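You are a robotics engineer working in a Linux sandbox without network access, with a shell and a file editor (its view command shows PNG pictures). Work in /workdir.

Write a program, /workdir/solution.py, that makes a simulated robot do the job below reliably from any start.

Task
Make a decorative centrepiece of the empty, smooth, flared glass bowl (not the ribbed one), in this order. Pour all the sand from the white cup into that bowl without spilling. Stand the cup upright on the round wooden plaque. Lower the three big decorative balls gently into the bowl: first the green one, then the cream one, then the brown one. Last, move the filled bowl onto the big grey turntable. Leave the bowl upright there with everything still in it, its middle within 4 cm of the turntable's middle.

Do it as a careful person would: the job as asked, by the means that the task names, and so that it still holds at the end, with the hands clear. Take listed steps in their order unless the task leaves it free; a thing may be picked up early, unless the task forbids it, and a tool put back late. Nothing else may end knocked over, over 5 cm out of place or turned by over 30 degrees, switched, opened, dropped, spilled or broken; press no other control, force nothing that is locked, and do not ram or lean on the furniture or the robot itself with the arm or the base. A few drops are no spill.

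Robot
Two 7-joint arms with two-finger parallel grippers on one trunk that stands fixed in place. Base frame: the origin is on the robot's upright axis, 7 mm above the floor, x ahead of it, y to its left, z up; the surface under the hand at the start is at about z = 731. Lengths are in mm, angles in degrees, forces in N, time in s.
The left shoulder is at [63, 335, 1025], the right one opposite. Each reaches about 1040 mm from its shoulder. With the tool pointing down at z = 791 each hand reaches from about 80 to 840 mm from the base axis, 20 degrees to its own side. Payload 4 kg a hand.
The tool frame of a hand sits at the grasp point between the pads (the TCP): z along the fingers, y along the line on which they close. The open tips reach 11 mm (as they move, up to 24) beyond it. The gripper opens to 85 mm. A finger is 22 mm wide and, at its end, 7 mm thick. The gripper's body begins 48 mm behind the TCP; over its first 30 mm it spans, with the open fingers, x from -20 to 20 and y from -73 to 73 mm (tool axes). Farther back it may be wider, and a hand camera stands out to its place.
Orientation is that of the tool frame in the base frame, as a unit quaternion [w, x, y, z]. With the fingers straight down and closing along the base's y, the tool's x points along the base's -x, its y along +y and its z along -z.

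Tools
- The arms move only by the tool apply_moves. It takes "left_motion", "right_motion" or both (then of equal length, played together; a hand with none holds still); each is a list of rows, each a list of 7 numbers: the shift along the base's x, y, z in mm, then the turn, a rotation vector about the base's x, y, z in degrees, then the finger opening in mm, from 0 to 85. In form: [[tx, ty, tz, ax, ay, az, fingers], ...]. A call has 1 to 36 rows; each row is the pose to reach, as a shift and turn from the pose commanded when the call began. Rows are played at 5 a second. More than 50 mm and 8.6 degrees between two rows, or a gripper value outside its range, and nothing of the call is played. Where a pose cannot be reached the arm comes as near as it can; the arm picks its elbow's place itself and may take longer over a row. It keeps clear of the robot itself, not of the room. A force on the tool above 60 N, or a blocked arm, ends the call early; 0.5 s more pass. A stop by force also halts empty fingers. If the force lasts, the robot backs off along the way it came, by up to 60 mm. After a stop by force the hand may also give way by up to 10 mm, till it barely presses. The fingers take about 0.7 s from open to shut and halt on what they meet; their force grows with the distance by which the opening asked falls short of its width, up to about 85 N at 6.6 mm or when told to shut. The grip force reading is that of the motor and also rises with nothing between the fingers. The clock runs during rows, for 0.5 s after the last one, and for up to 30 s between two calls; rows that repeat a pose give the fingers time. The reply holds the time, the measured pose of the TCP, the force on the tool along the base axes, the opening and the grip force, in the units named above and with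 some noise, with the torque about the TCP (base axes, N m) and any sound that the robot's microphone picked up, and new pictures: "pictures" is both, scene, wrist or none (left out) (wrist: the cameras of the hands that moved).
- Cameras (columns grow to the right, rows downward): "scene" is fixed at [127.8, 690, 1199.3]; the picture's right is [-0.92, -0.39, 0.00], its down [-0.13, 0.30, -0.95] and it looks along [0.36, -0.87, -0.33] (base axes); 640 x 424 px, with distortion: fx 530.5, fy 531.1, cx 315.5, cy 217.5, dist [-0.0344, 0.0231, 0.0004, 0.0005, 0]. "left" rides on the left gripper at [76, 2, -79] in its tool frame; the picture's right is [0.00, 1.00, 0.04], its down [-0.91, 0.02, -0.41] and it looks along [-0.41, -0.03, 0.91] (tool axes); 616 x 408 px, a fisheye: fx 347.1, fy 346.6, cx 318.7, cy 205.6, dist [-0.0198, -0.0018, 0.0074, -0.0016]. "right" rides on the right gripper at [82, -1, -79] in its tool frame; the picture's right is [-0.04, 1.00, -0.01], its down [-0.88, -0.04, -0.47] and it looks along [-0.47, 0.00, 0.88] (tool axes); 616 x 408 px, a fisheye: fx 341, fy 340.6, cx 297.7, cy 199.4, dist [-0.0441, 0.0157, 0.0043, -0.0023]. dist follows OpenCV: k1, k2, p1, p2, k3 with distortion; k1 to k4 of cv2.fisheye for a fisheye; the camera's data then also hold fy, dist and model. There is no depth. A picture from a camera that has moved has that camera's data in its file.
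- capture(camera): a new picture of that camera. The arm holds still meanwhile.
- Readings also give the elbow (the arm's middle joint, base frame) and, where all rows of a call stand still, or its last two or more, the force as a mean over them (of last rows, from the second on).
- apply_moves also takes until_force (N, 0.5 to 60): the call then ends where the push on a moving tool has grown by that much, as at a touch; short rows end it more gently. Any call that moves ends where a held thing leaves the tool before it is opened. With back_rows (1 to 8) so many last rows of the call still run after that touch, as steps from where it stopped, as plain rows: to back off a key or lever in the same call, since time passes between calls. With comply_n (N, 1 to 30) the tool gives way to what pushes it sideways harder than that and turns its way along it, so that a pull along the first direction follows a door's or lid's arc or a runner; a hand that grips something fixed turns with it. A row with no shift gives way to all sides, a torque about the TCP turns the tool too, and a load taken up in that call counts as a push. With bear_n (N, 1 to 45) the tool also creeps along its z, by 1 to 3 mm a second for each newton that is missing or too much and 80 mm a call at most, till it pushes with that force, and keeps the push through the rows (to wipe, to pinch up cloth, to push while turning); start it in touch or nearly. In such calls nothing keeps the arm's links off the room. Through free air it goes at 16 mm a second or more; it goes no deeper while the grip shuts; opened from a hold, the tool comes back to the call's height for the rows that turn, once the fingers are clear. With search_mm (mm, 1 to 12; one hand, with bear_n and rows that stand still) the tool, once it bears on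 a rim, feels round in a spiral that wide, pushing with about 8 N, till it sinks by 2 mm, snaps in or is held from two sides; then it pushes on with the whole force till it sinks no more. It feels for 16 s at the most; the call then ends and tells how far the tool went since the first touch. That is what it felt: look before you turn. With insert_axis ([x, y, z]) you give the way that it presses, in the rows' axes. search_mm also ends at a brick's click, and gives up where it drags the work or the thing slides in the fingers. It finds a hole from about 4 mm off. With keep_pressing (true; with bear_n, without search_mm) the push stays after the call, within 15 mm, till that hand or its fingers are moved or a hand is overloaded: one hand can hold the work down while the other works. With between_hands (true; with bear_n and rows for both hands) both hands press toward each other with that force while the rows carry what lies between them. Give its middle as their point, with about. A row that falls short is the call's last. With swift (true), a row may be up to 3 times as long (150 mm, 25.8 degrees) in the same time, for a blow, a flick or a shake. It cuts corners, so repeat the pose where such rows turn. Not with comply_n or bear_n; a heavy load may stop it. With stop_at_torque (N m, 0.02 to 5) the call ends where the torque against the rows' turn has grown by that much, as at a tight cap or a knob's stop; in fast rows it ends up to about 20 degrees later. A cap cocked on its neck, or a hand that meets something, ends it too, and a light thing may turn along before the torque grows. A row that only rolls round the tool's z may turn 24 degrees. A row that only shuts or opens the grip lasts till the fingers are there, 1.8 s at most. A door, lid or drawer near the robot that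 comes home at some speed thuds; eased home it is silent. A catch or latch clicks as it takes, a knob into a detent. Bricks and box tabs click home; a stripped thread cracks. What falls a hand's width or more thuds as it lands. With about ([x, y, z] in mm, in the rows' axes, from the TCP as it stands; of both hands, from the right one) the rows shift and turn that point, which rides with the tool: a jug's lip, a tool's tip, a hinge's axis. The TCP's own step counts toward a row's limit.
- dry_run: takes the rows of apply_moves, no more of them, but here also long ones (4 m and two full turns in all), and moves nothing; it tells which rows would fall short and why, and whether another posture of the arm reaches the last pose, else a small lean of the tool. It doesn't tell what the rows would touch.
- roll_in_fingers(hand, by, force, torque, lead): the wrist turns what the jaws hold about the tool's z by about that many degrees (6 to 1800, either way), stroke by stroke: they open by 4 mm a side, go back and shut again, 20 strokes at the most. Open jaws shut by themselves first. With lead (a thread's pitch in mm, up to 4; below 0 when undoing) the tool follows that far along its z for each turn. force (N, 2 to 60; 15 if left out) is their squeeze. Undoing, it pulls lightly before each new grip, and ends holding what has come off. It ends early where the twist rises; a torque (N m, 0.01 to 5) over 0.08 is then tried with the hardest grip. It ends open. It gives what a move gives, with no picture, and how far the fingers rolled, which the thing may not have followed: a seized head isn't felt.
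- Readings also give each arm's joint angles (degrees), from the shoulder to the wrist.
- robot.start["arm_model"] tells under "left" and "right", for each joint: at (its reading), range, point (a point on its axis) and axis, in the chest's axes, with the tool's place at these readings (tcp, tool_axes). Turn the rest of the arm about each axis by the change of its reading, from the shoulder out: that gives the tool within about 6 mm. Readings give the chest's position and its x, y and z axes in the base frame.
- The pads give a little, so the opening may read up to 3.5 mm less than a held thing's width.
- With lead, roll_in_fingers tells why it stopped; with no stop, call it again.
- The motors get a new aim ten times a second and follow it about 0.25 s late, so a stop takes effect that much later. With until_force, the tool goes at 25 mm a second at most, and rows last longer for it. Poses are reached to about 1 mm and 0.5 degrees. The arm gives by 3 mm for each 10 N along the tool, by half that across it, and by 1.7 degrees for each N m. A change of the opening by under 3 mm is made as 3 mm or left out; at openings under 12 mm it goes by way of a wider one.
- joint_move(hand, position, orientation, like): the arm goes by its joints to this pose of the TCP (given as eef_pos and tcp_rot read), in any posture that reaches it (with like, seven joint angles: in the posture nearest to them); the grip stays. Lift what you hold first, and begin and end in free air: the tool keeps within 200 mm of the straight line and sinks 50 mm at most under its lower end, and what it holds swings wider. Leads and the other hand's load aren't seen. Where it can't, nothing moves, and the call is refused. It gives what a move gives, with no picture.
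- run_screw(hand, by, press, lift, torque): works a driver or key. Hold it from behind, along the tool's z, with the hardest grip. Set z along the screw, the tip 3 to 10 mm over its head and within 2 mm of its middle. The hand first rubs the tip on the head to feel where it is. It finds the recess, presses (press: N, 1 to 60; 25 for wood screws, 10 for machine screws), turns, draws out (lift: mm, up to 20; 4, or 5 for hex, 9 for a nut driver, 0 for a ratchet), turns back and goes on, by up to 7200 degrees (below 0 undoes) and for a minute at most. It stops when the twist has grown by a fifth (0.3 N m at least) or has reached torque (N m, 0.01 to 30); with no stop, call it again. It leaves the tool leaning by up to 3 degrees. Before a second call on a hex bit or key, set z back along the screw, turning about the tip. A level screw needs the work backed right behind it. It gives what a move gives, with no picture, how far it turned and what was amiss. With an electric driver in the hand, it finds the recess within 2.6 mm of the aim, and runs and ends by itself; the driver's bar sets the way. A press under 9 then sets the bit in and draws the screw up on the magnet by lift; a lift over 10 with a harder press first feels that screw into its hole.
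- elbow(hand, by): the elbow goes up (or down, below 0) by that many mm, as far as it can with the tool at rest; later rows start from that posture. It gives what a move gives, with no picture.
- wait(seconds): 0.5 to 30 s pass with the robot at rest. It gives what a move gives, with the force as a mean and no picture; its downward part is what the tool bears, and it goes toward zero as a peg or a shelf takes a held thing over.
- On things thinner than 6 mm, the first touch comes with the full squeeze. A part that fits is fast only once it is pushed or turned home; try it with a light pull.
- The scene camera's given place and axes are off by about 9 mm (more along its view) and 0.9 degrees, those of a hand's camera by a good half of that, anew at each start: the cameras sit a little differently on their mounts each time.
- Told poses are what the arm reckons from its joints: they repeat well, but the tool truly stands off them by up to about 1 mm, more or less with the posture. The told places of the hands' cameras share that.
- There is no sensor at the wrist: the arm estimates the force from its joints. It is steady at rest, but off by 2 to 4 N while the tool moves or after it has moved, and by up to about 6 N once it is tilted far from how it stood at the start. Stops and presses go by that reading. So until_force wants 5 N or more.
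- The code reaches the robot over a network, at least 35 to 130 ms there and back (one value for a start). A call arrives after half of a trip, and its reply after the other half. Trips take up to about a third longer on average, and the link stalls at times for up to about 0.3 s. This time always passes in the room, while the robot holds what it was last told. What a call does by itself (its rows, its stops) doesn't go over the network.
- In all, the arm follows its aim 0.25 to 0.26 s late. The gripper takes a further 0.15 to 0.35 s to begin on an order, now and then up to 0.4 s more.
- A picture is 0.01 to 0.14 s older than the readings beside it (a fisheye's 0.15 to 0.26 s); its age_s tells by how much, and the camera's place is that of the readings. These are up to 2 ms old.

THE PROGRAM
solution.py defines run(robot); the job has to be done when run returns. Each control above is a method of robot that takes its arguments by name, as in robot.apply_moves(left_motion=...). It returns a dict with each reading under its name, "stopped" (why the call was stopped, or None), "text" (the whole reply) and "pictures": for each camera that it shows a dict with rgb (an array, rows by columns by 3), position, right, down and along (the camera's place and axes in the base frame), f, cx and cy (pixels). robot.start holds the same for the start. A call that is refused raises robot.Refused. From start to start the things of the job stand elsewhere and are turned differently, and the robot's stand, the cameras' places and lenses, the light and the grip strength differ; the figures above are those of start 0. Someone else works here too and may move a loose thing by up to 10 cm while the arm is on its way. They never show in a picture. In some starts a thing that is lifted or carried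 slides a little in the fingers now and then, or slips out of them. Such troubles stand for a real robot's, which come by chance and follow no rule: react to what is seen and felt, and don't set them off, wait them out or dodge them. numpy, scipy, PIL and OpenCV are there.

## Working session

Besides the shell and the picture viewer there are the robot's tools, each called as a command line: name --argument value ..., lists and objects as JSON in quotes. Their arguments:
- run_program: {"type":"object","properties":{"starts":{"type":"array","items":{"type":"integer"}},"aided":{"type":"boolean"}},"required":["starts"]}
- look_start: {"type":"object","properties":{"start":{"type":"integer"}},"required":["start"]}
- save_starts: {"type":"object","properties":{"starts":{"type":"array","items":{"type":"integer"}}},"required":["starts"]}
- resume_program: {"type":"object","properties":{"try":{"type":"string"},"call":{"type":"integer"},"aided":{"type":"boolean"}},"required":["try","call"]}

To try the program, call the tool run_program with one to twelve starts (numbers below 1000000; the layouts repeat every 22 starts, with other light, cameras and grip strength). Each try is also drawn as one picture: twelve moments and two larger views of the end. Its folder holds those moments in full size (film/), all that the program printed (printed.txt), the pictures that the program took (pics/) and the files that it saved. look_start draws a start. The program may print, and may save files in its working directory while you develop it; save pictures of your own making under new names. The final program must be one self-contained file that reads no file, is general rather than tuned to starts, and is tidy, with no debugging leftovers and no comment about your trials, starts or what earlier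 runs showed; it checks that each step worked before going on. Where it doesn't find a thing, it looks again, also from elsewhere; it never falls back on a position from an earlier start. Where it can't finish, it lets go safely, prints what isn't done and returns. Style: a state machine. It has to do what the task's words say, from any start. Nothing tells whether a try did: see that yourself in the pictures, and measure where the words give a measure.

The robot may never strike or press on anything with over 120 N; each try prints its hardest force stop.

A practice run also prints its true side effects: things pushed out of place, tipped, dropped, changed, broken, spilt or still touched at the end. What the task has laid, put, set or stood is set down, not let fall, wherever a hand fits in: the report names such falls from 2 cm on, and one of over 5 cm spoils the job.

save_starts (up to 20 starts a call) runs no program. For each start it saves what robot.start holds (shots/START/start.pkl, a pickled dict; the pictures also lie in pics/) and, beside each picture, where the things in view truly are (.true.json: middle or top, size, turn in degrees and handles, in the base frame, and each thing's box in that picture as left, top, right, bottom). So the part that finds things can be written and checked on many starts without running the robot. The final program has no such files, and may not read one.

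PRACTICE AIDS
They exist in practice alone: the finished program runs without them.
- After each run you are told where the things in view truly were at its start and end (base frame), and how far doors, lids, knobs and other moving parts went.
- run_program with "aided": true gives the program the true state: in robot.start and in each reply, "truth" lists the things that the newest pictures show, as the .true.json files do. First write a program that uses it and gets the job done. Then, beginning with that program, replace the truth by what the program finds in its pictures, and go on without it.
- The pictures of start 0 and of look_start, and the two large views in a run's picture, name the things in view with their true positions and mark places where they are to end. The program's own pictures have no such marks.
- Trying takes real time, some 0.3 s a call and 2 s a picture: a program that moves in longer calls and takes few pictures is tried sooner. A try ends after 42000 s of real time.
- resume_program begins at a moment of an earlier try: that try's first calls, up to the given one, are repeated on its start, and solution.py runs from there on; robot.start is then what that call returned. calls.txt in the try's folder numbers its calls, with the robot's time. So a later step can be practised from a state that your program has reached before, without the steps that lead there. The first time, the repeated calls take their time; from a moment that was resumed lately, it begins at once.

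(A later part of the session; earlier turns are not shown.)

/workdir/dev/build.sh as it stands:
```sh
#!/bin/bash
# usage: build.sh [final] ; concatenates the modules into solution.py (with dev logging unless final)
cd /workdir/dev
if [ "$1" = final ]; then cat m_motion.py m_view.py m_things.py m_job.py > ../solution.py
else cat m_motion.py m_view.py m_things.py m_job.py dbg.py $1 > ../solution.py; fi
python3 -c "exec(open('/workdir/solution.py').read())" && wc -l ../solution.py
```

```bash
cd /workdir && sed -n 1500,1800p solution.py
```

```text
            arm.move(*retreat(arm.pose), step=14)

    def land(self, pose):
        """Ease the held thing onto what bears it at about that pose."""
        self.arm.move(shifted(pose, up=11), step=6, angle=1.5)
        beyond, force = (8, 10) if self.hold.thing is self.bowl else (5, 6)
        self.lower(pose, beyond, force, tolerance=7)

    def set_down(self, support, az, hover):
        """Stand the held thing on the middle of a support; False if that has been moved meanwhile."""

        def target():
            centre = at_height(support.centre, self.table + self.top(support) + self.hold.thing.height)
            return self.upright_pose(self.hold, centre, az)

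        for _ in range(ROUNDS):
            self.arm.move(shifted(target(), up=hover), step=18, angle=3)
            before = target()[0]
            if self.follow(support, *self.check_hold()) > 20:
                return False
            if norm(target()[0] - before) < 6:
                break
        self.land(target())
        return True

    # ---- survey

    def survey(self):
        self.measure()
        self.surveyed = True
        return self.next_step()

    # ---- the cup

    def pour_poses(self, hold, side):
        """Poses that roll the cup over to that side while its lip comes over the middle of the bowl."""
        rim, poses = self.bowl.centre, []
        az = self.arm.kin.outward(rim)
        level = self.upright_pose(hold, rim, az)[1]
        lean = np.degrees(np.arccos(-level[2, 2]))
        for roll in POUR_ROLLS:
            pitch = (min(145 - lean, 92) - lean) * min(roll / 120, 1)
            rot = turn(heading(az - 90), pitch) @ level @ turn(UP, side * roll)
            axis = rot @ hold.axis
            lip = rot @ hold.centre + self.cup.radius * unit(axis * axis[2] - UP)
            z = rim[2] + np.interp(roll, [105, 150], [92, 108])
            poses.append((at_height(rim - min(roll / 100, 1) * lip, z), rot))
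        return poses

    def cup_route(self, start, end):
        """From one upright pose of the cup to another, swinging round the shoulder above the other things."""
        z = max(start[0][2], end[0][2])
        shoulder = self.arm.kin.shoulder
        reach = min(norm(start[0][:2] - shoulder[:2]), norm(end[0][:2] - shoulder[:2]))
        middle = (start[0] + end[0]) / 2
        middle = at_height(shoulder, z) + heading(self.arm.kin.outward(middle)) * np.clip(reach - 90, 540, 680)
        rot = turn(rotvec(end[1] @ start[1].T), 0.6) @ start[1]
        way = [(middle, rot)] if norm(end[0][:2] - start[0][:2]) > 150 else []
        return [(at_height(start[0], z), start[1]), *way, (at_height(end[0], z), end[1])]

    def plan_cup_grip(self):
        cup, kin, options = self.cup, self.arm.kin, []
        tilt = Rotation.align_vectors([cup.axis], [UP])[0].as_matrix()
        leans = (CUP_LEAN, 75, 88, 40, 20) if self.tipped else (CUP_LEAN,)
        short_of_axis = 5 + 0.9 * (cup.radius - cup.nominal_radius)
        for offset, lean in itertools.product(range(-180, 180, 10), leans):
            rot = tilt @ tool_axes(kin.outward(cup.centre) + offset, lean)
            grip = shifted((cup.centre - CUP_GRIP_DEPTH * cup.axis, rot), back=short_of_axis)
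            stages = [shifted(grip, back=90, up=70), shifted(grip, back=72), grip]
            room = self.clearance(np.vstack([carried(hand_spheres(OPEN), s) for s in stages]), [cup])
            awkward = 0.06 * abs(offset + 15) if cup.upright else 15 * rot[2, 2]
            if room > 0:
                options.append((min(room, 8) + 0.3 * min(room, 35) - awkward - 0.1 * abs(lean - CUP_LEAN), stages))

        def rehearse(stages):
            grip, hold = stages[-1], hold_of(cup, stages[-1])
            q = kin.posture(stages[0], bends=(60, -60) if self.tipped else (-60,))
            if q is None or (self.over_plaque(hold) is None if self.tipped else q[5] > 5):
                return None
            onward = [shifted(grip, up=120)] if self.tipped else self.cup_route(grip, self.pour_poses(hold, 1)[0])
            return self.rehearse(self.arm, q, stages[1:] + onward, hand_spheres(OPEN), [cup])

        stages, trial = best_plan(options, rehearse, "grip the cup", tries=60)
        return stages, trial.postures[0]

    def grip_cup(self):
        self.choose_arm(self.plan_cup_grip, HANDS if self.tipped else HANDS[:1])
        self.grip(self.arm, self.cup, self.plan_cup_grip)
        self.lift(self.cup)
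        if self.tipped:
            self.arm.move(shifted(self.arm.pose, up=95), step=20)
            self.poured = self.cup_is_empty(self.check_hold()[0])
        if not self.poured:
            return State.POUR
        goal = self.over_plaque(self.hold)
        if goal is not None:
            self.travel(self.arm, *goal)
        return State.STAND_CUP

    def over_plaque(self, hold):
        """A pose, and its posture, from which a cup held like that can go down upright onto the plaque; or None."""
        arm, tool = self.arm, np.vstack([hand_spheres(OPEN), self.load_spheres(hold)])
        centre = at_height(self.plaque.centre, self.table + self.cup.height + 100)
        for offset in sorted(STAND_OFFSETS, key=abs):
            pose = self.upright_pose(hold, centre, arm.kin.outward(centre) + offset)
            q = arm.kin.posture(pose)
            trial = q is not None and self.rehearse(arm, q, [shifted(pose, up=-85)], tool, [self.plaque, self.cup])
            if trial and trial.clearance > 6 and trial.margin > 5:
                return pose, q
        return None

    def plan_pour(self):
        def rehearse(poses):
            way = self.cup_route(self.arm.pose, poses[0]) + poses
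            return self.rehearse(self.arm, self.arm.joints, way, self.tool_spheres(self.arm))

        return best_plan([(-4 * side, self.pour_poses(self.hold, side)) for side in (-1, 1)], rehearse, "pour")

    def cup_is_empty(self, view):
        """Whether the floor of the held cup shows no sand."""
        (p, rot), cup = self.arm.pose, self.cup
        axis = rot @ self.hold.axis
        return sand_share(view, p + rot @ self.hold.centre - 0.9 * cup.height * axis, 0.65 * cup.radius, axis) < 0.15

    def pour(self):
        for _ in range(ROUNDS):
            poses, trial = self.plan_pour()
            if self.watch(self.bowl, trial.postures):
                continue
            self.arm.move(*self.cup_route(self.arm.pose, poses[0]), poses[0], step=28, angle=5)
            before = self.hold.centre
            if self.follow(self.bowl, *self.check_hold()) > 8 or norm(self.hold.centre - before) > 5:
                continue
            self.arm.move(*poses[1:5], step=15, angle=5)
            if self.follow(self.bowl, self.look(self.helper)) > 10:
                self.arm.move(*poses[3::-1], step=15, angle=5)
                continue
            self.tipped, self.cup.colour, self.cup.colour_depth = True, sand_or_grey, 0.0
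            self.arm.move(*poses[5:9], step=10, angle=2.2)
            self.link.call("wait", seconds=1.5)
            self.arm.move(*poses[9:], step=10, angle=2)
            self.link.call("wait", seconds=2.5)
            self.arm.move(*poses[-2::-1], step=20, angle=6)
            own, watched = self.check_hold()
            self.poured = self.cup_is_empty(own)
            if self.poured:
                if sand_share(watched, self.bowl.centre - 0.8 * self.bowl.height * UP, 0.3 * self.bowl.radius) < 0.1:
                    print("The cup is empty, but little sand is to be seen in the bowl.")
                return State.STAND_CUP
        raise Trouble("the sand is not all in the bowl")

    def descent(self, way, lowest):
        """The way, sloping down to that height as soon as the things below allow: the load then can't fall far."""
        poses, tool = [way[0], *resample(way, 25, 9)], self.tool_spheres(self.arm)

        def needed(p, rot):
            z = p[2]
            while z > lowest and self.clearance(carried(tool, (at_height(p, z - 8), rot)), [self.plaque]) > 28:
                z -= 8
            return max(z, lowest)

        heights = np.maximum.accumulate([needed(*pose) for pose in poses[::-1]])[::-1]
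        places = [p[:2] for p, _ in poses]
        heights = (heights - 1.5 * cdist(places, places)).max(1)
        return [(at_height(p, z), rot) for (p, rot), z in zip([*poses, way[-1]], [*heights, lowest])]

    def plan_cup_stand(self):
        centre = at_height(self.plaque.centre, self.table + self.top(self.plaque) + self.cup.height)
        outward = self.arm.kin.outward(centre)

        def route(az):
            end = self.upright_pose(self.hold, centre, az)
            return self.descent(self.cup_route(self.arm.pose, shifted(end, up=95)), end[0][2] + 2 * CUP_HOVER)

        def rehearse(az):
            way = [*route(az), shifted(self.upright_pose(self.hold, centre, az), up=5)]
            return self.rehearse(self.arm, self.arm.joints, way, self.tool_spheres(self.arm), [self.plaque])

        options = [(-0.15 * abs(offset), outward + offset) for offset in STAND_OFFSETS]
        az, trial = best_plan(options, rehearse, "stand the cup on the plaque", tries=20)
        return az, route(az), trial

    def stand_cup(self):
        for _ in range(ROUNDS):
            az, route, trial = self.plan_cup_stand()
            if self.watch(self.plaque, trial.postures):
                continue
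            self.arm.move(*route, step=22, angle=4)
            views = self.check_hold()
            if self.follow(self.plaque, *views) > 15 or self.notice(views, [self.plaque]):
                continue
            if self.set_down(self.plaque, az, CUP_HOVER):
                self.let_go(OPEN, top=self.top(self.plaque))
                self.check_cup([self.look(self.arm), self.look(self.helper)])
                self.park(self.helper)
                return self.next_step()
        raise Trouble("the plaque does not stay in its place")

    def check_cup(self, views):
        self.cup_stands = False
        self.follow(self.cup, *views, free=3)
        self.hide_cup(views)
        self.follow(self.plaque, *views)
        rise = self.cup.centre[2] - self.table - self.cup.height - self.top(self.plaque)
        if self.plaque.across(self.cup.centre) > 0.4 * self.plaque.radius or abs(rise) > 7:
            raise Trouble("the cup does not stand on the plaque")
        self.cup_stands = True

    # ---- the balls

    def plan_ball_grip(self):
        ball, options = self.next_ball, []
        for lean, roll in itertools.product((0, 15, 30, 45), range(-90, 91, 15)):
            grip = shifted(self.arm.planar(ball.centre, lean, roll), back=2)
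            room = self.clearance(carried(hand_spheres(OPEN), grip), [ball])
            stages = [shifted(grip, back=140), shifted(grip, back=60), grip]
            options.append((min(room, 20) - 0.04 * abs(roll) - 0.12 * lean, stages))

        def rehearse(stages):
            q = self.arm.kin.posture(stages[0])
            way = stages[1:] + [shifted(stages[-1], up=140)]
            return None if q is None else self.rehearse(self.arm, q, way, hand_spheres(OPEN), [ball])

        stages, trial = best_plan(options, rehearse, f"grip the {ball.name}", tries=30)
        return stages, trial.postures[0]

    def grip_ball(self):
        ball = self.next_ball
        far_right = self.arms["left"].kin.stretch(self.bowl.centre) > CARRY_REACH
        self.choose_arm(self.plan_ball_grip, HANDS[::-1] if far_right else HANDS)
        self.grip(self.arm, ball, self.plan_ball_grip)
        self.lift(ball)
        return State.LOWER_BALL

    def ball_places(self):
        """(merit, place) for the held ball: low in the bowl, and leaving the near rim free for the fingers."""
        bowl = self.bowl
        near = azimuth(-bowl.centre)
        if not self.in_bowl:
            return [(0.0, bowl.centre + 5 * heading(near) - 42 * bowl.scale * UP)]
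        sides = np.arange(0, 360, 15)
        places = [bowl.resting_place(self.hold.thing.radius + 0.5, self.in_bowl, near + side) for side in sides]
        lowest = min(place[2] for place in places)
        merits = [lowest - place[2] - 14 * ramp(abs(wrap(side)), 120, 40) for side, place in zip(sides, places)]
        return sorted(zip(merits, places), key=lambda option: -option[0])[:8]

    def plan_ball_release(self):
        """The way over the bowl, the pose at which the fingers open, and their rehearsal."""
        ball, bowl, options = self.hold.thing, self.bowl, []
        hand = hand_spheres(2 * ball.radius + 8)
        top = max([bowl.centre[2]] + [b.centre[2] + b.radius for b in self.in_bowl]) + ball.radius + 25
        for (merit, place), lean, roll in itertools.product(self.ball_places(), (10, 20, 30, 40), range(-90, 91, 15)):
            rot = self.arm.planar(place, lean, roll)[1]
            for rise in range(1, 15, 2):
                pose = place + rise * UP - rot @ self.hold.centre, rot
                gap = min(thing.gap(carried(hand, pose)) for thing in (bowl, *self.in_bowl))
                if gap > 0.5:
                    over = shifted(pose, up=top - place[2])
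                    room = min(self.clearance(carried(hand, p), [bowl, *self.in_bowl]) for p in (pose, over))
                    value = merit - rise + 0.5 * min(gap, 8) + 0.5 * min(room, 25) - 0.02 * abs(roll) - 0.08 * lean
                    options.append((value, (over, pose)))
                    break

        def route(over):
            p, rot = self.arm.pose
            return [(at_height(p, max(p[2], over[0][2])), rot), over]

        def rehearse(plan):
            if not self.arm.kin.spans(plan[0]):
                return None
            way = route(plan[0]) + [plan[1], *retreat(plan[1])]
            return self.rehearse(self.arm, self.arm.joints, way, hand, [bowl, *self.in_bowl])

        (over, pose), trial = best_plan(options, rehearse, f"lower the {ball.name} into the bowl", tries=80)
        return route(over), pose, trial

    def lower_ball(self):
        ball = self.hold.thing
        for _ in range(ROUNDS):
            route, pose, trial = self.plan_ball_release()
            planned_for, held_at = self.bowl.centre.copy(), self.hold.centre

            def correction():
                self.follow(self.bowl, *self.check_hold())
                return self.bowl.centre - planned_for - pose[1] @ (self.hold.centre - held_at)

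            if self.watch(self.bowl, trial.postures):
                continue
            self.arm.move(*route, step=32, angle=6)
            change = correction()
            if norm(change) > 6:
                continue
            self.arm.move((at_height(pose[0] + change, max(pose[0][2] + 24, self.bowl.centre[2])), pose[1]), step=15)
            change = correction()
            if norm(change) > 8:
                continue
            self.lower((pose[0] + change, pose[1]), beyond=0, tolerance=6 if self.in_bowl else 12)
            self.let_go(2 * ball.radius + 8)
            self.check_bowl([self.look(self.arm), self.look(self.helper)], ball)
            return self.next_step()
        raise Trouble("the bowl does not stay in its place")
```

```bash
cd /workdir && sed -n 1800,2052p solution.py
```

```text
        raise Trouble("the bowl does not stay in its place")

    # ---- the bowl

    def bowl_carrier(self):
        """The arm that needs to stretch least for the bowl's way, or else for its first part."""
        def stretch(arm):
            start, end = (arm.kin.stretch(thing.centre) for thing in (self.bowl, self.turntable))
            return max(start, min(end, CARRY_REACH))

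        return min(self.arms.values(), key=stretch)

    def bowl_goal(self):
        """Where the bowl's foot is to go: the turntable, or a free place halfway where the other arm takes over."""
        if self.arm.kin.stretch(self.turntable.centre) < CARRY_REACH:
            return at_height(self.turntable.centre, self.table + self.top(self.turntable))
        places = grid_in(SHARED_AREA, 25.0, [self.table])
        room = np.min([thing.distance(places + 5 * UP) for thing in self.things([self.bowl, *self.balls])], axis=0)
        return places[np.argmax(np.minimum(room, 130) - 0.02 * norm(places - self.bowl.centre))]

    def rim_pose(self, centre, az, roll):
        """The pose that has the near wall of a bowl with that centre between the pads."""
        return shifted((centre - self.bowl.radius * heading(az), tool_axes(az, RIM_LEAN, roll)), back=-RIM_GRIP_DEPTH)

    def bowl_routes(self, hold, start):
        """(merit, (azimuth at the end, way)) for carrying the bowl level to over the turntable."""
        first = start[0] + start[1] @ hold.centre
        z = self.table + self.top(self.turntable) + self.bowl.height + BOWL_HOVER
        first, last = at_height(first, z), at_height(self.bowl_goal(), z)
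        az, load, options = azimuth(start[1][:, 2]), self.load_spheres(hold), []
        swings = np.arange(-40, 21, 10) + round(az, -1) - az
        for swing, swerve in itertools.product(swings, (0, 40, 80, 120, 160)):
            way = [self.upright_pose(hold, first + u * (last - first) - [swerve * k, 0, 0], az + u * swing)
                   for u, k in ((0, 0), (0.05, 0.6), (0.25, 1), (0.5, 1), (0.75, 1), (0.95, 0.6), (1, 0))]
            swept = np.vstack([carried(load, p) for p in way[1:-1]])
            room = self.clearance(swept, [self.bowl, self.turntable, *self.balls])
            options.append((min(room, 35) - 0.1 * abs(swing) - 0.04 * swerve, (az + swing, way)))
        return sorted(options, key=lambda option: -option[0])

    def rehearse_carry(self, hold, way, q, helper_q=None):
        """Rehearse the bowl's way from the posture q; given the helper's posture too, with both hands."""
        hand, but = hand_spheres(RIM_OPENING), [self.bowl, self.turntable, *self.balls]
        lead = self.rehearse(self.arm, q, way, np.vstack([hand, self.load_spheres(hold)]), but, laden=True)
        if lead is None or helper_q is None:
            return lead
        beside = alongside(self.helper.kin.forward(helper_q), self.arm.kin.forward(q), way)
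        second = self.rehearse(self.helper, helper_q, beside, hand, but, laden=True)
        if second is None:
            return None
        apart = min(gap_between(self.arm.kin.spheres(lead.postures[i], hand),
                                self.helper.kin.spheres(second.postures[i], hand)) for i in (0, -1))
        return lead._replace(margin=min(lead.margin, second.margin),
                             clearance=min(lead.clearance, second.clearance, apart - 30))

    def plan_rim_grip(self, arm):
        """A grip between the balls, well to the arm's own side; the helper's is to go with the working arm's."""
        bowl, hand, options = self.bowl, hand_spheres(RIM_OPENING), []
        inward = -np.sign(arm.kin.shoulder[1])
        for az, roll in itertools.product(range(-50, 101, 10), (90, -90)):
            grip = self.rim_pose(bowl.centre, inward * az, inward * roll)
            stages = [shifted(grip, back=90, up=30), shifted(grip, back=50), grip]
            spheres = np.vstack([carried(hand, shifted(grip, back=back)) for back in (0, 15, 30, 50)])
            gap = min(ball.gap(spheres) for ball in self.in_bowl)
            room = self.clearance(spheres, [bowl, *self.balls])
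            if gap > -4:
                merit = 1.5 * min(gap, 10) + 0.5 * min(room, 25) - 0.2 * abs(az - RIM_SPREAD) + roll / 90
                options.append((merit, stages))

        def rehearse(stages):
            q = arm.kin.posture(stages[0])
            reach = None if q is None else self.rehearse(arm, q, stages[1:], hand, [bowl, *self.balls])
            if reach is None:
                return None
            start, postures = (stages[-1], []) if arm is self.arm else (self.arm.pose, [self.arm.joints])
            hold = hold_of(bowl, start)
            for _, (_, way) in self.bowl_routes(hold, start)[:12]:
                carry = self.rehearse_carry(hold, way, *postures, reach.postures[-1])
                if carry is not None and carry.margin > 5 and carry.clearance > 5:
                    return reach._replace(margin=min(reach.margin, carry.margin))
            return None

        stages, trial = best_plan(options, rehearse, f"grip the bowl with the {arm.hand} hand")
        return stages, trial.postures[0]

    def plan_carry(self, hold):
        postures = [arm.joints for arm in self.arm.team]
        return best_plan(self.bowl_routes(hold, self.arm.pose),
                         lambda plan: self.rehearse_carry(hold, plan[1], *postures), "carry the bowl")

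    def helper_can_carry(self):
        """Whether the helper has a grip on the bowl that is still worth trying."""
        try:
            self.plan_rim_grip(self.helper)
        except Trouble:
            return False
        return self.failures[self.progress] < ATTEMPTS - 1

    def grip_bowl(self):
        """Take the bowl by its rim, with both hands where they reach: in one hand it tips if it slides."""
        self.arm = self.bowl_carrier()
        self.park(self.helper)
        views = self.close_looks(self.turntable.centre, sides=(0,), rise=320)
        self.follow(self.turntable, *views)
        self.notice(views, [self.turntable])
        self.grip(self.arm, self.bowl, lambda: self.plan_rim_grip(self.arm))
        if self.helper_can_carry():
            self.grip(self.helper, self.bowl, lambda: self.plan_rim_grip(self.helper))
            self.arm.team.append(self.helper)
        else:
            self.post_helper(self.bowl.centre, self.plan_carry(hold_of(self.bowl, self.arm.pose))[1].postures)
        self.lift(self.bowl, step=4)
        firm = self.hold
        self.check_hold()
        if slide_between(firm, self.hold) > 11:
            raise Trouble("the bowl has slid toward the finger tips")
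        return State.SET_BOWL

    def carry_bowl(self, short_by=None):
        """Carry the bowl toward its goal, or until it is that short of the turntable; returns the azimuth there."""
        (az, way), _ = self.plan_carry(self.hold)
        self.arm.move(way[0], step=8, angle=2)
        if short_by:
            way = [pose for pose in way if self.turntable.across(pose[0] + pose[1] @ self.hold.centre) > short_by]
        self.arm.move(*way[1:], step=11, angle=2)
        return az

    def set_bowl(self):
        self.carry_bowl(short_by=self.turntable.radius + 0.5 * self.bowl.radius)
        self.notice(self.check_hold())  # a bowl that has sagged is levelled before it could catch the edge
        for _ in range(ROUNDS):
            az = self.carry_bowl()
            if self.bowl_goal()[2] == self.table:
                self.check_hold()
                self.land(self.upright_pose(self.hold, self.bowl_goal() + self.bowl.height * UP, az))
                self.let_go(RIM_OPENING, top=0)
                return State.GRIP_BOWL
            if self.helper not in self.arm.team:
                leaving = self.rehearse_carry(self.hold, retreat(self.arm.pose), self.arm.joints)
                self.post_helper(self.turntable.centre, leaving.postures if leaving else [self.arm.joints])
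            if self.set_down(self.turntable, az, BOWL_HOVER):
                self.let_go(RIM_OPENING, top=self.top(self.turntable))
                self.bowl_stands = True
                self.park(self.helper)
                return State.INSPECT
            if self.helper not in self.arm.team:
                self.park(self.helper)
        raise Trouble("the turntable does not stay in its place")

    # ---- checking and putting right

    def inspect(self):
        """Look at the whole result once more."""
        self.bowl_stands = False
        self.arm.set_fingers(OPEN)
        views = self.close_looks(self.bowl.centre, rise=240)
        for thing in (self.bowl, self.turntable):
            self.follow(thing, *views)
        off = self.turntable.across(self.bowl.centre)
        if off > 25:
            raise Trouble(f"the bowl stands {off:.0f} mm off the turntable's middle")
        self.bowl_stands = True
        unseen = self.check_bowl(views)
        if unseen:
            self.check_bowl(self.close_looks(self.bowl.centre, sides=(-80, 0, 80), rise=200), must_show=unseen)
        self.check_cup(self.close_looks(self.cup.centre, rise=230))
        self.park(self.arm)
        print(f"The centrepiece is done; the bowl stands {off:.0f} mm from the turntable's middle.")
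        return State.DONE

    def put_back(self):
        """Stand the held thing where it was taken from."""
        arm, hold, thing = self.arm, self.hold, self.hold.thing
        p, now = arm.pose
        rot = Rotation.align_vectors([thing.axis], [hold.taken_at[1] @ hold.axis])[0].as_matrix() @ hold.taken_at[1]
        home = thing.centre - rot @ hold.centre, rot
        level = self.upright_pose(hold, p, azimuth(now[:, 2]))[1] if thing is self.cup else now
        lift = 25 if norm((p - home[0])[:2]) < 30 else 60 if thing is self.bowl else 130
        z = max(p[2], home[0][2] + lift)
        way = (at_height(p, z), level), (at_height(home[0], z), rot)
        trial = self.rehearse(arm, arm.joints, way, self.tool_spheres(arm))
        if thing is self.bowl or (trial and trial.clearance > 0 and norm(rotvec(level @ now.T)) < 60):
            arm.move(*way, step=18, angle=4)
        else:
            self.travel(arm, way[1])
        self.land(home)
        self.let_go(min(arm.opening + 25, OPEN))

    def free_hands(self):
        """Put back what is still held, open the fingers and draw the hands clear. True if a thing was dropped."""
        hold = self.hold
        self.link.call("wait", seconds=1.5)
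        if hold and any(arm.squeezes() for arm in self.arm.team):
            self.put_back()
            return False
        if hold:
            p, rot = self.arm.pose
            self.shift(hold.thing, at_height(p + rot @ hold.centre, hold.thing.centre[2]))
        self.hold, self.arm.team = None, [self.arm]
        for arm in (self.helper, self.arm):
            if self.table is not None and arm.pose[0][2] < self.table + 170:
                self.draw_back(arm, min(max(arm.opening + 12, RIM_OPENING), OPEN))
        return hold is not None

    def recover(self):
        """Free the hands and find the things of the next step again."""
        dropped = self.free_hands()
        for arm in self.arms.values():
            arm.set_fingers(OPEN)
        self.park(self.helper)
        if not self.surveyed:
            return State.SURVEY
        return self.recover_cup(dropped) if self.next_step() is State.GRIP_CUP else self.recover_bowl(dropped)

    def recover_cup(self, dropped):
        if not self.tipped:
            for thing in (self.cup, self.bowl):
                self.find_again(thing, [self.table + thing.height])
            return State.GRIP_CUP
        self.find_empty_cup()
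        with contextlib.suppress(Trouble):  # a plaque that the cup hides will show once the cup is lifted
            self.find_again(self.plaque, [self.plaque.centre[2]])
            if self.poured and self.cup.upright and not dropped:
                self.check_cup(self.close_looks(self.cup.centre, rise=230))
        return self.next_step()

    def recover_bowl(self, dropped):
        waiting = [ball for ball in self.balls if ball not in self.in_bowl][:1]
        levels = self.table + self.bowl.height + np.array([0, self.top(self.turntable)])
        self.find_again(self.bowl, [self.bowl.centre[2]] if waiting else levels)
        views = self.close_looks(self.bowl.centre, sides=(-60, 0, 60), rise=230)
        with contextlib.suppress(Trouble):
            self.check_bowl(views, *(ball for ball in waiting if self.bowl.across(ball.centre) < 130))
        if dropped and waiting and waiting[0] in self.in_bowl:
            print(f"The {waiting[0].name} has fallen into the bowl instead of being lowered.")
        target = self.next_ball if self.next_step() is State.GRIP_BALL else self.turntable
        self.find_again(target, [self.table + target.height])
        return self.next_step()

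    def give_up(self):
        for action in (self.free_hands, lambda: self.park(self.helper), lambda: self.park(self.arm)):
            try:
                action()
            except FAULTS as trouble:
                print(f"While letting go: {trouble}")
        steps = [("pour the sand into the bowl", self.poured), ("stand the cup on the plaque", self.cup_stands),
                 *((f"lower the {ball.name} into the bowl", ball in self.in_bowl) for ball in self.balls),
                 ("move the bowl onto the turntable", self.bowl_stands)]
        print("Not done:", "; ".join(name for name, done in steps if not done) or "the last check")
        return State.DONE


def run(robot):
    Job(robot).run()
```

```bash
cd /workdir && dev/build.sh final && md5sum solution.py
```

```text
2052 ../solution.py
8c478cc003a873e4ace96b86cae657d2  solution.py
```

run_program --starts '[1027,1028,1029,1030,1031,1032,1033,1034,1035,1036]'

```text
start 1027: the program ran to its end; ended at 479 s after 259 calls; force stops 0; side effects: none; picture: runs/048_start1027/film.png
truly, at the start (base frame, mm): sand cup middle [399.0, 434.0, 771.0], turned 120.0 degrees; flared bowl middle [760.0, 135.0, 775.0], turned -87.0 degrees; round wooden plaque middle [472.0, -295.0, 735.0], turned -121.0 degrees; decorative ball middle [538.0, 207.0, 762.0], turned 101.0 degrees; decorative ball middle [481.0, 40.0, 762.0], turned -81.0 degrees; decorative ball middle [526.0, -106.0, 762.0], turned 70.0 degrees; turntable top [767.0, -187.0, 756.0], turned -87.0 degrees
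truly, at the end (base frame, mm): sand cup middle [472.0, -301.0, 782.0], turned 117.0 degrees; flared bowl middle [767.0, -188.0, 801.0], turned -84.0 degrees; round wooden plaque middle [474.0, -298.0, 735.0], turned -121.0 degrees; decorative ball middle [771.0, -206.0, 804.0], turned 100.0 degrees; decorative ball middle [761.0, -151.0, 839.0], turned -109.0 degrees; decorative ball middle [813.0, -190.0, 851.0], turned 101.0 degrees; turntable top [767.0, -187.0, 756.0], turned -82.0 degrees
truly, parts that move: turntable plate turns from 0 (shut) to 360 (open) degrees: 0 at the start, 0 to 5 on the way, 5 at the end; outlet switch turns from -14 (shut) to 14 (open) degrees: 14 at the start, 14 to 14 on the way, 14 at the end; black can trigger turns from 0 (shut) to 17 (open) degrees: -0 at the start, -0 to -0 on the way, -0 at the end; loaded glue stick slides from 0 (shut) to 97 (open) mm: 29 at the start, 29 to 29 on the way, 29 at the end; wire stand turns from 0 (shut) to 60 (open) degrees: -0 at the start, -0 to -0 on the way, 0 at the end; glue gun trigger turns from 0 (shut) to 18 (open) degrees: -0 at the start, -0 to -0 on the way, -0 at the end; gold can trigger turns from 0 (shut) to 17 (open) degrees: -0 at the start, -0 to -0 on the way, -0 at the end
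The centrepiece is done; the bowl stands 2 mm from the turntable's middle.

start 1028: the program ran to its end; ended at 523 s after 267 calls; force stops 0; side effects: none; picture: runs/048_start1028/film.png
truly, at the start (base frame, mm): sand cup middle [463.0, 268.0, 785.0], turned -7.0 degrees; flared bowl middle [697.0, 50.0, 789.0], turned -90.0 degrees; round wooden plaque middle [508.0, -320.0, 749.0], turned 59.0 degrees; decorative ball middle [511.0, 67.0, 776.0], turned 67.0 degrees; decorative ball middle [379.0, -47.0, 776.0], turned 159.0 degrees; decorative ball middle [433.0, -182.0, 776.0], turned 72.0 degrees; turntable top [687.0, -272.0, 770.0], turned -90.0 degrees; black can trigger middle [798.0, 152.0, 938.0], turned to -0.0 degrees (shut 0.0, open 17.0); ribbed bowl middle [694.0, 256.0, 786.0], turned -90.0 degrees; bag of wooden balls middle [701.0, 276.0, 760.0], its own corners [[637.0, 235.0, 758.0], [699.0, 201.0, 753.0], [760.0, 306.0, 784.0], [698.0, 341.0, 788.0]], 86% lying open; black spray paint can middle [809.0, 124.0, 854.0], turned -68.0 degrees
truly, at the end (base frame, mm): sand cup middle [509.0, -324.0, 797.0], turned 22.0 degrees; flared bowl middle [687.0, -275.0, 815.0], turned -91.0 degrees; round wooden plaque middle [508.0, -320.0, 749.0], turned 59.0 degrees; decorative ball middle [682.0, -293.0, 817.0], turned 80.0 degrees; decorative ball middle [692.0, -239.0, 853.0], turned 85.0 degrees; decorative ball middle [728.0, -292.0, 864.0], turned 92.0 degrees; turntable top [687.0, -272.0, 770.0], turned -93.0 degrees
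truly, parts that move: black can trigger turns from 0 (shut) to 17 (open) degrees: -0 at the start, -0 to -0 on the way, -0 at the end; turntable plate turns from 0 (shut) to 360 (open) degrees: 0 at the start, -3.6 to 0 on the way, -3.6 at the end; outlet switch turns from -14 (shut) to 14 (open) degrees: 14 at the start, 14 to 14 on the way, 14 at the end; loaded glue stick slides from 0 (shut) to 97 (open) mm: 29.1 at the start, 29.1 to 29.1 on the way, 29.1 at the end; wire stand turns from 0 (shut) to 60 (open) degrees: -0 at the start, -0 to -0 on the way, 0 at the end; glue gun trigger turns from 0 (shut) to 18 (open) degrees: -0 at the start, -0 to -0 on the way, -0 at the end; gold can trigger turns from 0 (shut) to 17 (open) degrees: -0 at the start, -0 to -0 on the way, -0 at the end
The centrepiece is done; the bowl stands 4 mm from the turntable's middle.

start 1029: the program ran to its end; ended at 493 s after 261 calls; force stops 0; side effects: none; picture: runs/048_start1029/film.png
truly, at the start (base frame, mm): sand cup middle [473.0, 370.0, 748.0], turned -156.0 degrees; flared bowl middle [729.0, 4.0, 752.0], turned -95.0 degrees; round wooden plaque middle [519.0, -322.0, 714.0], turned -147.0 degrees; decorative ball middle [570.0, 25.0, 740.0], turned -22.0 degrees; decorative ball middle [443.0, -29.0, 740.0], turned -95.0 degrees; decorative ball middle [468.0, -152.0, 740.0], turned 94.0 degrees; turntable top [694.0, -302.0, 733.0], turned -95.0 degrees
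truly, at the end (base frame, mm): sand cup middle [516.0, -322.0, 759.0], turned -156.0 degrees; flared bowl middle [696.0, -301.0, 777.0], turned -92.0 degrees; round wooden plaque middle [520.0, -323.0, 714.0], turned -147.0 degrees; decorative ball middle [695.0, -319.0, 779.0], turned 7.0 degrees; decorative ball middle [707.0, -267.0, 813.0], turned -150.0 degrees; decorative ball middle [737.0, -321.0, 826.0], turned 118.0 degrees; turntable top [694.0, -302.0, 733.0], turned -90.0 degrees
truly, parts that move: black can trigger turns from 0 (shut) to 17 (open) degrees: -0 at the start, -0 to -0 on the way, -0 at the end; turntable plate turns from 0 (shut) to 360 (open) degrees: 0 at the start, 0 to 4.4 on the way, 4.3 at the end; loaded glue stick slides from 0 (shut) to 93 (open) mm: 27.8 at the start, 27.8 to 27.8 on the way, 27.8 at the end; glue gun trigger turns from 0 (shut) to 18 (open) degrees: -0 at the start, -0 to -0 on the way, -0 at the end; wire stand turns from 0 (shut) to 60 (open) degrees: 0 at the start, 0 to 0 on the way, 0 at the end; outlet switch turns from -14 (shut) to 14 (open) degrees: 14 at the start, 14 to 14 on the way, 14 at the end
The centrepiece is done; the bowl stands 2 mm from the turntable's middle.

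start 1030: the program ran to its end; ended at 495 s after 260 calls; force stops 0; side effects: none; picture: runs/048_start1030/film.png
truly, at the start (base frame, mm): sand cup middle [559.0, 369.0, 816.0], turned 60.0 degrees; flared bowl middle [743.0, -11.0, 821.0], turned -97.0 degrees; round wooden plaque middle [465.0, -404.0, 778.0], turned -71.0 degrees; decorative ball middle [548.0, 93.0, 807.0], turned 83.0 degrees; decorative ball middle [434.0, -13.0, 807.0], turned 4.0 degrees; decorative ball middle [459.0, -239.0, 807.0], turned 120.0 degrees; turntable top [690.0, -348.0, 800.0], turned -97.0 degrees; turntable plate middle [690.0, -348.0, 795.0], turned to 0.0 degrees (shut 0.0, open 360.0)
truly, at the end (base frame, mm): sand cup middle [466.0, -407.0, 828.0], turned 38.0 degrees; flared bowl middle [693.0, -348.0, 848.0], turned -100.0 degrees; round wooden plaque middle [465.0, -404.0, 778.0], turned -71.0 degrees; decorative ball middle [686.0, -368.0, 852.0], turned 74.0 degrees; decorative ball middle [707.0, -312.0, 888.0], turned -78.0 degrees; decorative ball middle [735.0, -374.0, 902.0], turned 147.0 degrees; turntable top [690.0, -348.0, 800.0], turned -89.0 degrees
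truly, parts that move: turntable plate turns from 0 (shut) to 360 (open) degrees: 0 at the start, 0 to 7.5 on the way, 7.5 at the end; black can trigger turns from 0 (shut) to 17 (open) degrees: -0 at the start, -0 to -0 on the way, -0 at the end; loaded glue stick slides from 0 (shut) to 103 (open) mm: 30.8 at the start, 30.8 to 30.8 on the way, 30.8 at the end; wire stand turns from 0 (shut) to 60 (open) degrees: 0.3 at the start, 0.3 to 0.3 on the way, 0.3 at the end; glue gun trigger turns from 0 (shut) to 18 (open) degrees: -0 at the start, -0 to -0 on the way, -0 at the end; outlet switch turns from -14 (shut) to 14 (open) degrees: 14 at the start, 14 to 14 on the way, 14 at the end
The centrepiece is done; the bowl stands 4 mm from the turntable's middle.

start 1031: the program ran to its end; ended at 508 s after 262 calls; force stops 0; side effects: none; picture: runs/048_start1031/film.png
truly, at the start (base frame, mm): sand cup middle [502.0, 228.0, 761.0], turned -7.0 degrees; flared bowl middle [689.0, 175.0, 766.0], turned -83.0 degrees; round wooden plaque middle [514.0, -214.0, 727.0], turned -75.0 degrees; decorative ball middle [533.0, 130.0, 753.0], turned 35.0 degrees; decorative ball middle [402.0, 66.0, 753.0], turned -112.0 degrees; decorative ball middle [437.0, -41.0, 753.0], turned 78.0 degrees; turntable top [713.0, -136.0, 747.0], turned -83.0 degrees; black can trigger middle [794.0, 267.0, 910.0], turned to -0.0 degrees (shut 0.0, open 17.0); ribbed bowl middle [664.0, 373.0, 763.0], turned -83.0 degrees; bag of wooden balls middle [669.0, 394.0, 737.0], its own corners [[612.0, 347.0, 735.0], [675.0, 321.0, 731.0], [723.0, 428.0, 761.0], [659.0, 455.0, 765.0]], 86% lying open; black spray paint can middle [807.0, 242.0, 829.0],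 turned -63.0 degrees; turntable plate middle [713.0, -136.0, 742.0], turned to -0.0 degrees (shut 0.0, open 360.0)
truly, at the end (base frame, mm): sand cup middle [515.0, -214.0, 773.0], turned 5.0 degrees; flared bowl middle [715.0, -135.0, 791.0], turned -85.0 degrees; round wooden plaque middle [514.0, -214.0, 727.0], turned -75.0 degrees; decorative ball middle [713.0, -153.0, 793.0], turned 52.0 degrees; decorative ball middle [712.0, -99.0, 827.0], turned -154.0 degrees; decorative ball middle [757.0, -143.0, 838.0], turned 113.0 degrees; turntable top [713.0, -136.0, 747.0], turned -83.0 degrees
truly, parts that move: black can trigger turns from 0 (shut) to 17 (open) degrees: -0 at the start, -0 to -0 on the way, -0 at the end; turntable plate turns from 0 (shut) to 360 (open) degrees: -0 at the start, -0.1 to 1.3 on the way, -0.1 at the end; outlet switch turns from -14 (shut) to 14 (open) degrees: 14 at the start, 14 to 14 on the way, 14 at the end; loaded glue stick slides from 0 (shut) to 94 (open) mm: 28.2 at the start, 28.2 to 28.2 on the way, 28.2 at the end; glue gun trigger turns from 0 (shut) to 18 (open) degrees: -0 at the start, -0 to -0 on the way, -0 at the end; wire stand turns from 0 (shut) to 60 (open) degrees: 0 at the start, 0 to 0 on the way, 0 at the end; gold can trigger turns from 0 (shut) to 17 (open) degrees: -0 at the start, -0 to -0 on the way, -0 at the end
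The centrepiece is done; the bowl stands 1 mm from the turntable's middle.

start 1032: the program ran to its end; ended at 517 s after 253 calls; force stops 0; side effects: none; picture: runs/048_start1032/film.png
truly, at the start (base frame, mm): sand cup middle [495.0, 259.0, 772.0], turned -111.0 degrees; flared bowl middle [700.0, -7.0, 776.0], turned 172.0 degrees; round wooden plaque middle [366.0, -404.0, 736.0], turned 110.0 degrees; decorative ball middle [533.0, 104.0, 763.0], turned -85.0 degrees; decorative ball middle [431.0, 83.0, 763.0], turned 95.0 degrees; decorative ball middle [458.0, -197.0, 763.0], turned -120.0 degrees; turntable top [681.0, -269.0, 757.0], turned -94.0 degrees
truly, at the end (base frame, mm): sand cup middle [365.0, -404.0, 783.0], turned -116.0 degrees; flared bowl middle [683.0, -270.0, 802.0], turned 173.0 degrees; round wooden plaque middle [366.0, -404.0, 736.0], turned 110.0 degrees; decorative ball middle [699.0, -262.0, 804.0], turned -61.0 degrees; decorative ball middle [657.0, -297.0, 840.0], turned 166.0 degrees; decorative ball middle [661.0, -232.0, 849.0], turned 49.0 degrees; turntable top [681.0, -269.0, 756.0], turned -93.0 degrees
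truly, parts that move: turntable plate turns from 0 (shut) to 360 (open) degrees: -0 at the start, -3.3 to 0.8 on the way, 0.8 at the end; outlet switch turns from -14 (shut) to 14 (open) degrees: 14 at the start, 14 to 14 on the way, 14 at the end; gold can trigger turns from 0 (shut) to 17 (open) degrees: -0 at the start, -0 to -0 on the way, -0 at the end; black can trigger turns from 0 (shut) to 17 (open) degrees: -0 at the start, -0 to -0 on the way, -0 at the end; loaded glue stick slides from 0 (shut) to 97 (open) mm: 29 at the start, 29 to 29 on the way, 29 at the end; glue gun trigger turns from 0 (shut) to 18 (open) degrees: -0 at the start, -0 to -0 on the way, -0 at the end; wire stand turns from 0 (shut) to 60 (open) degrees: 0 at the start, 0 to 0 on the way, 0 at the end
The centrepiece is done; the bowl stands 2 mm from the turntable's middle.

start 1033: the program ran to its end; ended at 502 s after 260 calls; force stops 0; side effects: none; picture: runs/048_start1033/film.png
truly, at the start (base frame, mm): sand cup middle [532.0, 427.0, 752.0], turned 179.0 degrees; flared bowl middle [698.0, 54.0, 757.0], turned -92.0 degrees; round wooden plaque middle [501.0, -271.0, 718.0], turned 20.0 degrees; decorative ball middle [543.0, 260.0, 744.0], turned 45.0 degrees; decorative ball middle [391.0, 58.0, 744.0], turned -23.0 degrees; decorative ball middle [417.0, -129.0, 744.0], turned -49.0 degrees; turntable top [679.0, -256.0, 738.0], turned -92.0 degrees; black can trigger middle [821.0, 172.0, 900.0], turned to -0.0 degrees (shut 0.0, open 17.0); ribbed bowl middle [702.0, 251.0, 754.0], turned -92.0 degrees
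truly, at the end (base frame, mm): sand cup middle [502.0, -271.0, 764.0], turned 172.0 degrees; flared bowl middle [681.0, -257.0, 781.0], turned -90.0 degrees; round wooden plaque middle [501.0, -271.0, 718.0], turned 20.0 degrees; decorative ball middle [679.0, -273.0, 781.0], turned 43.0 degrees; decorative ball middle [689.0, -222.0, 818.0], turned -85.0 degrees; decorative ball middle [721.0, -276.0, 829.0], turned -20.0 degrees; turntable top [679.0, -256.0, 738.0], turned -91.0 degrees
truly, parts that move: black can trigger turns from 0 (shut) to 17 (open) degrees: -0 at the start, -0 to -0 on the way, -0 at the end; turntable plate turns from 0 (shut) to 360 (open) degrees: 0 at the start, 0 to 1.7 on the way, 0.2 at the end; outlet switch turns from -14 (shut) to 14 (open) degrees: 14 at the start, 14 to 14 on the way, 14 at the end; loaded glue stick slides from 0 (shut) to 93 (open) mm: 28 at the start, 28 to 28 on the way, 28 at the end; wire stand turns from 0 (shut) to 60 (open) degrees: 0 at the start, 0 to 0 on the way, 0 at the end; glue gun trigger turns from 0 (shut) to 18 (open) degrees: -0 at the start, -0 to -0 on the way, -0 at the end; gold can trigger turns from 0 (shut) to 17 (open) degrees: -0 at the start, -0 to -0 on the way, -0 at the end; desk fan vanes turns from 0 (shut) to 180 (open) degrees: 0 at the start, 0 to 0 on the way, 0 at the end
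The centrepiece is done; the bowl stands 3 mm from the turntable's middle.

start 1034: the program ran to its end; ended at 484 s after 257 calls; force stops 0; side effects: none; picture: runs/048_start1034/film.png
truly, at the start (base frame, mm): sand cup middle [356.0, 110.0, 773.0], turned -59.0 degrees; flared bowl middle [702.0, 85.0, 777.0], turned -89.0 degrees; round wooden plaque middle [468.0, -310.0, 737.0], turned 144.0 degrees; decorative ball middle [499.0, 85.0, 764.0], turned -19.0 degrees; decorative ball middle [397.0, -9.0, 764.0], turned -86.0 degrees; decorative ball middle [438.0, -167.0, 764.0], turned -60.0 degrees; turntable top [699.0, -238.0, 757.0], turned -89.0 degrees
truly, at the end (base frame, mm): sand cup middle [469.0, -309.0, 784.0], turned -25.0 degrees; flared bowl middle [702.0, -237.0, 803.0], turned -89.0 degrees; round wooden plaque middle [468.0, -310.0, 737.0], turned 144.0 degrees; decorative ball middle [697.0, -255.0, 804.0], turned 1.0 degrees; decorative ball middle [701.0, -200.0, 841.0], turned -145.0 degrees; decorative ball middle [744.0, -249.0, 850.0], turned -30.0 degrees; turntable top [699.0, -238.0, 757.0], turned -84.0 degrees
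truly, parts that move: turntable plate turns from 0 (shut) to 360 (open) degrees: 0 at the start, 0 to 4.1 on the way, 4.1 at the end; black can trigger turns from 0 (shut) to 17 (open) degrees: -0 at the start, -0 to -0 on the way, -0 at the end; loaded glue stick slides from 0 (shut) to 97 (open) mm: 29.2 at the start, 29.2 to 29.2 on the way, 29.2 at the end; wire stand turns from 0 (shut) to 60 (open) degrees: 0 at the start, 0 to 0 on the way, 0 at the end; glue gun trigger turns from 0 (shut) to 18 (open) degrees: -0 at the start, -0 to -0 on the way, -0 at the end; outlet switch turns from -14 (shut) to 14 (open) degrees: 14 at the start, 14 to 14 on the way, 14 at the end; gold can trigger turns from 0 (shut) to 17 (open) degrees: -0 at the start, -0 to -0 on the way, -0 at the end
The centrepiece is done; the bowl stands 2 mm from the turntable's middle.

start 1035: the program ran to its end; ended at 488 s after 260 calls; force stops 0; side effects: none; picture: runs/048_start1035/film.png
truly, at the start (base frame, mm): sand cup middle [521.0, 453.0, 832.0], turned -45.0 degrees; flared bowl middle [798.0, 64.0, 836.0], turned -93.0 degrees; round wooden plaque middle [502.0, -293.0, 794.0], turned -35.0 degrees; decorative ball middle [552.0, 124.0, 823.0], turned -155.0 degrees; decorative ball middle [483.0, -4.0, 823.0], turned -79.0 degrees; decorative ball middle [505.0, -136.0, 823.0], turned -93.0 degrees; turntable top [768.0, -276.0, 815.0], turned -93.0 degrees
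truly, at the end (base frame, mm): sand cup middle [503.0, -290.0, 844.0], turned -65.0 degrees; flared bowl middle [769.0, -275.0, 863.0], turned -90.0 degrees; round wooden plaque middle [502.0, -293.0, 794.0], turned -35.0 degrees; decorative ball middle [774.0, -294.0, 867.0], turned -164.0 degrees; decorative ball middle [757.0, -238.0, 904.0], turned -92.0 degrees; decorative ball middle [817.0, -271.0, 916.0], turned -55.0 degrees; turntable top [768.0, -276.0, 815.0], turned -95.0 degrees
truly, parts that move: turntable plate turns from 0 (shut) to 360 (open) degrees: 0 at the start, -1.9 to 0 on the way, -1.6 at the end; black can trigger turns from 0 (shut) to 17 (open) degrees: -0 at the start, -0 to -0 on the way, -0 at the end; loaded glue stick slides from 0 (shut) to 103 (open) mm: 30.8 at the start, 30.8 to 30.8 on the way, 30.8 at the end; wire stand turns from 0 (shut) to 60 (open) degrees: -0 at the start, -0 to -0 on the way, -0 at the end; glue gun trigger turns from 0 (shut) to 18 (open) degrees: -0 at the start, -0 to -0 on the way, -0 at the end; outlet switch turns from -14 (shut) to 14 (open) degrees: 14 at the start, 14 to 14 on the way, 14 at the end
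The centrepiece is done; the bowl stands 2 mm from the turntable's middle.

start 1036: the program ran to its end; ended at 495 s after 265 calls; force stops 0; side effects: none; picture: runs/048_start1036/film.png
truly, at the start (base frame, mm): sand cup middle [425.0, 89.0, 788.0], turned 12.0 degrees; flared bowl middle [675.0, -70.0, 792.0], turned 178.0 degrees; round wooden plaque middle [495.0, -464.0, 752.0], turned -25.0 degrees; decorative ball middle [549.0, 77.0, 779.0], turned -20.0 degrees; decorative ball middle [459.0, -91.0, 779.0], turned -79.0 degrees; decorative ball middle [498.0, -245.0, 779.0], turned -5.0 degrees; turntable top [716.0, -337.0, 772.0], turned -94.0 degrees; black can trigger middle [790.0, -190.0, 941.0], turned to -0.0 degrees (shut 0.0, open 17.0)
truly, at the end (base frame, mm): sand cup middle [492.0, -465.0, 799.0], turned 41.0 degrees; flared bowl middle [718.0, -340.0, 818.0], turned 176.0 degrees; round wooden plaque middle [495.0, -464.0, 752.0], turned -25.0 degrees; decorative ball middle [712.0, -357.0, 819.0], turned -35.0 degrees; decorative ball middle [719.0, -303.0, 856.0], turned -112.0 degrees; decorative ball middle [759.0, -354.0, 865.0], turned 24.0 degrees; turntable top [716.0, -337.0, 772.0], turned -96.0 degrees
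truly, parts that move: black can trigger turns from 0 (shut) to 17 (open) degrees: -0 at the start, -0 to -0 on the way, -0 at the end; turntable plate turns from 0 (shut) to 360 (open) degrees: 0 at the start, -3.8 to 0 on the way, -2.1 at the end; loaded glue stick slides from 0 (shut) to 97 (open) mm: 29.2 at the start, 29.2 to 29.2 on the way, 29.2 at the end; wire stand turns from 0 (shut) to 60 (open) degrees: -0 at the start, -0 to -0 on the way, -0 at the end; glue gun trigger turns from 0 (shut) to 18 (open) degrees: -0 at the start, -0 to -0 on the way, -0 at the end; outlet switch turns from -14 (shut) to 14 (open) degrees: 14 at the start, 14 to 14 on the way, 14 at the end
The centrepiece is done; the bowl stands 5 mm from the turntable's middle.
```

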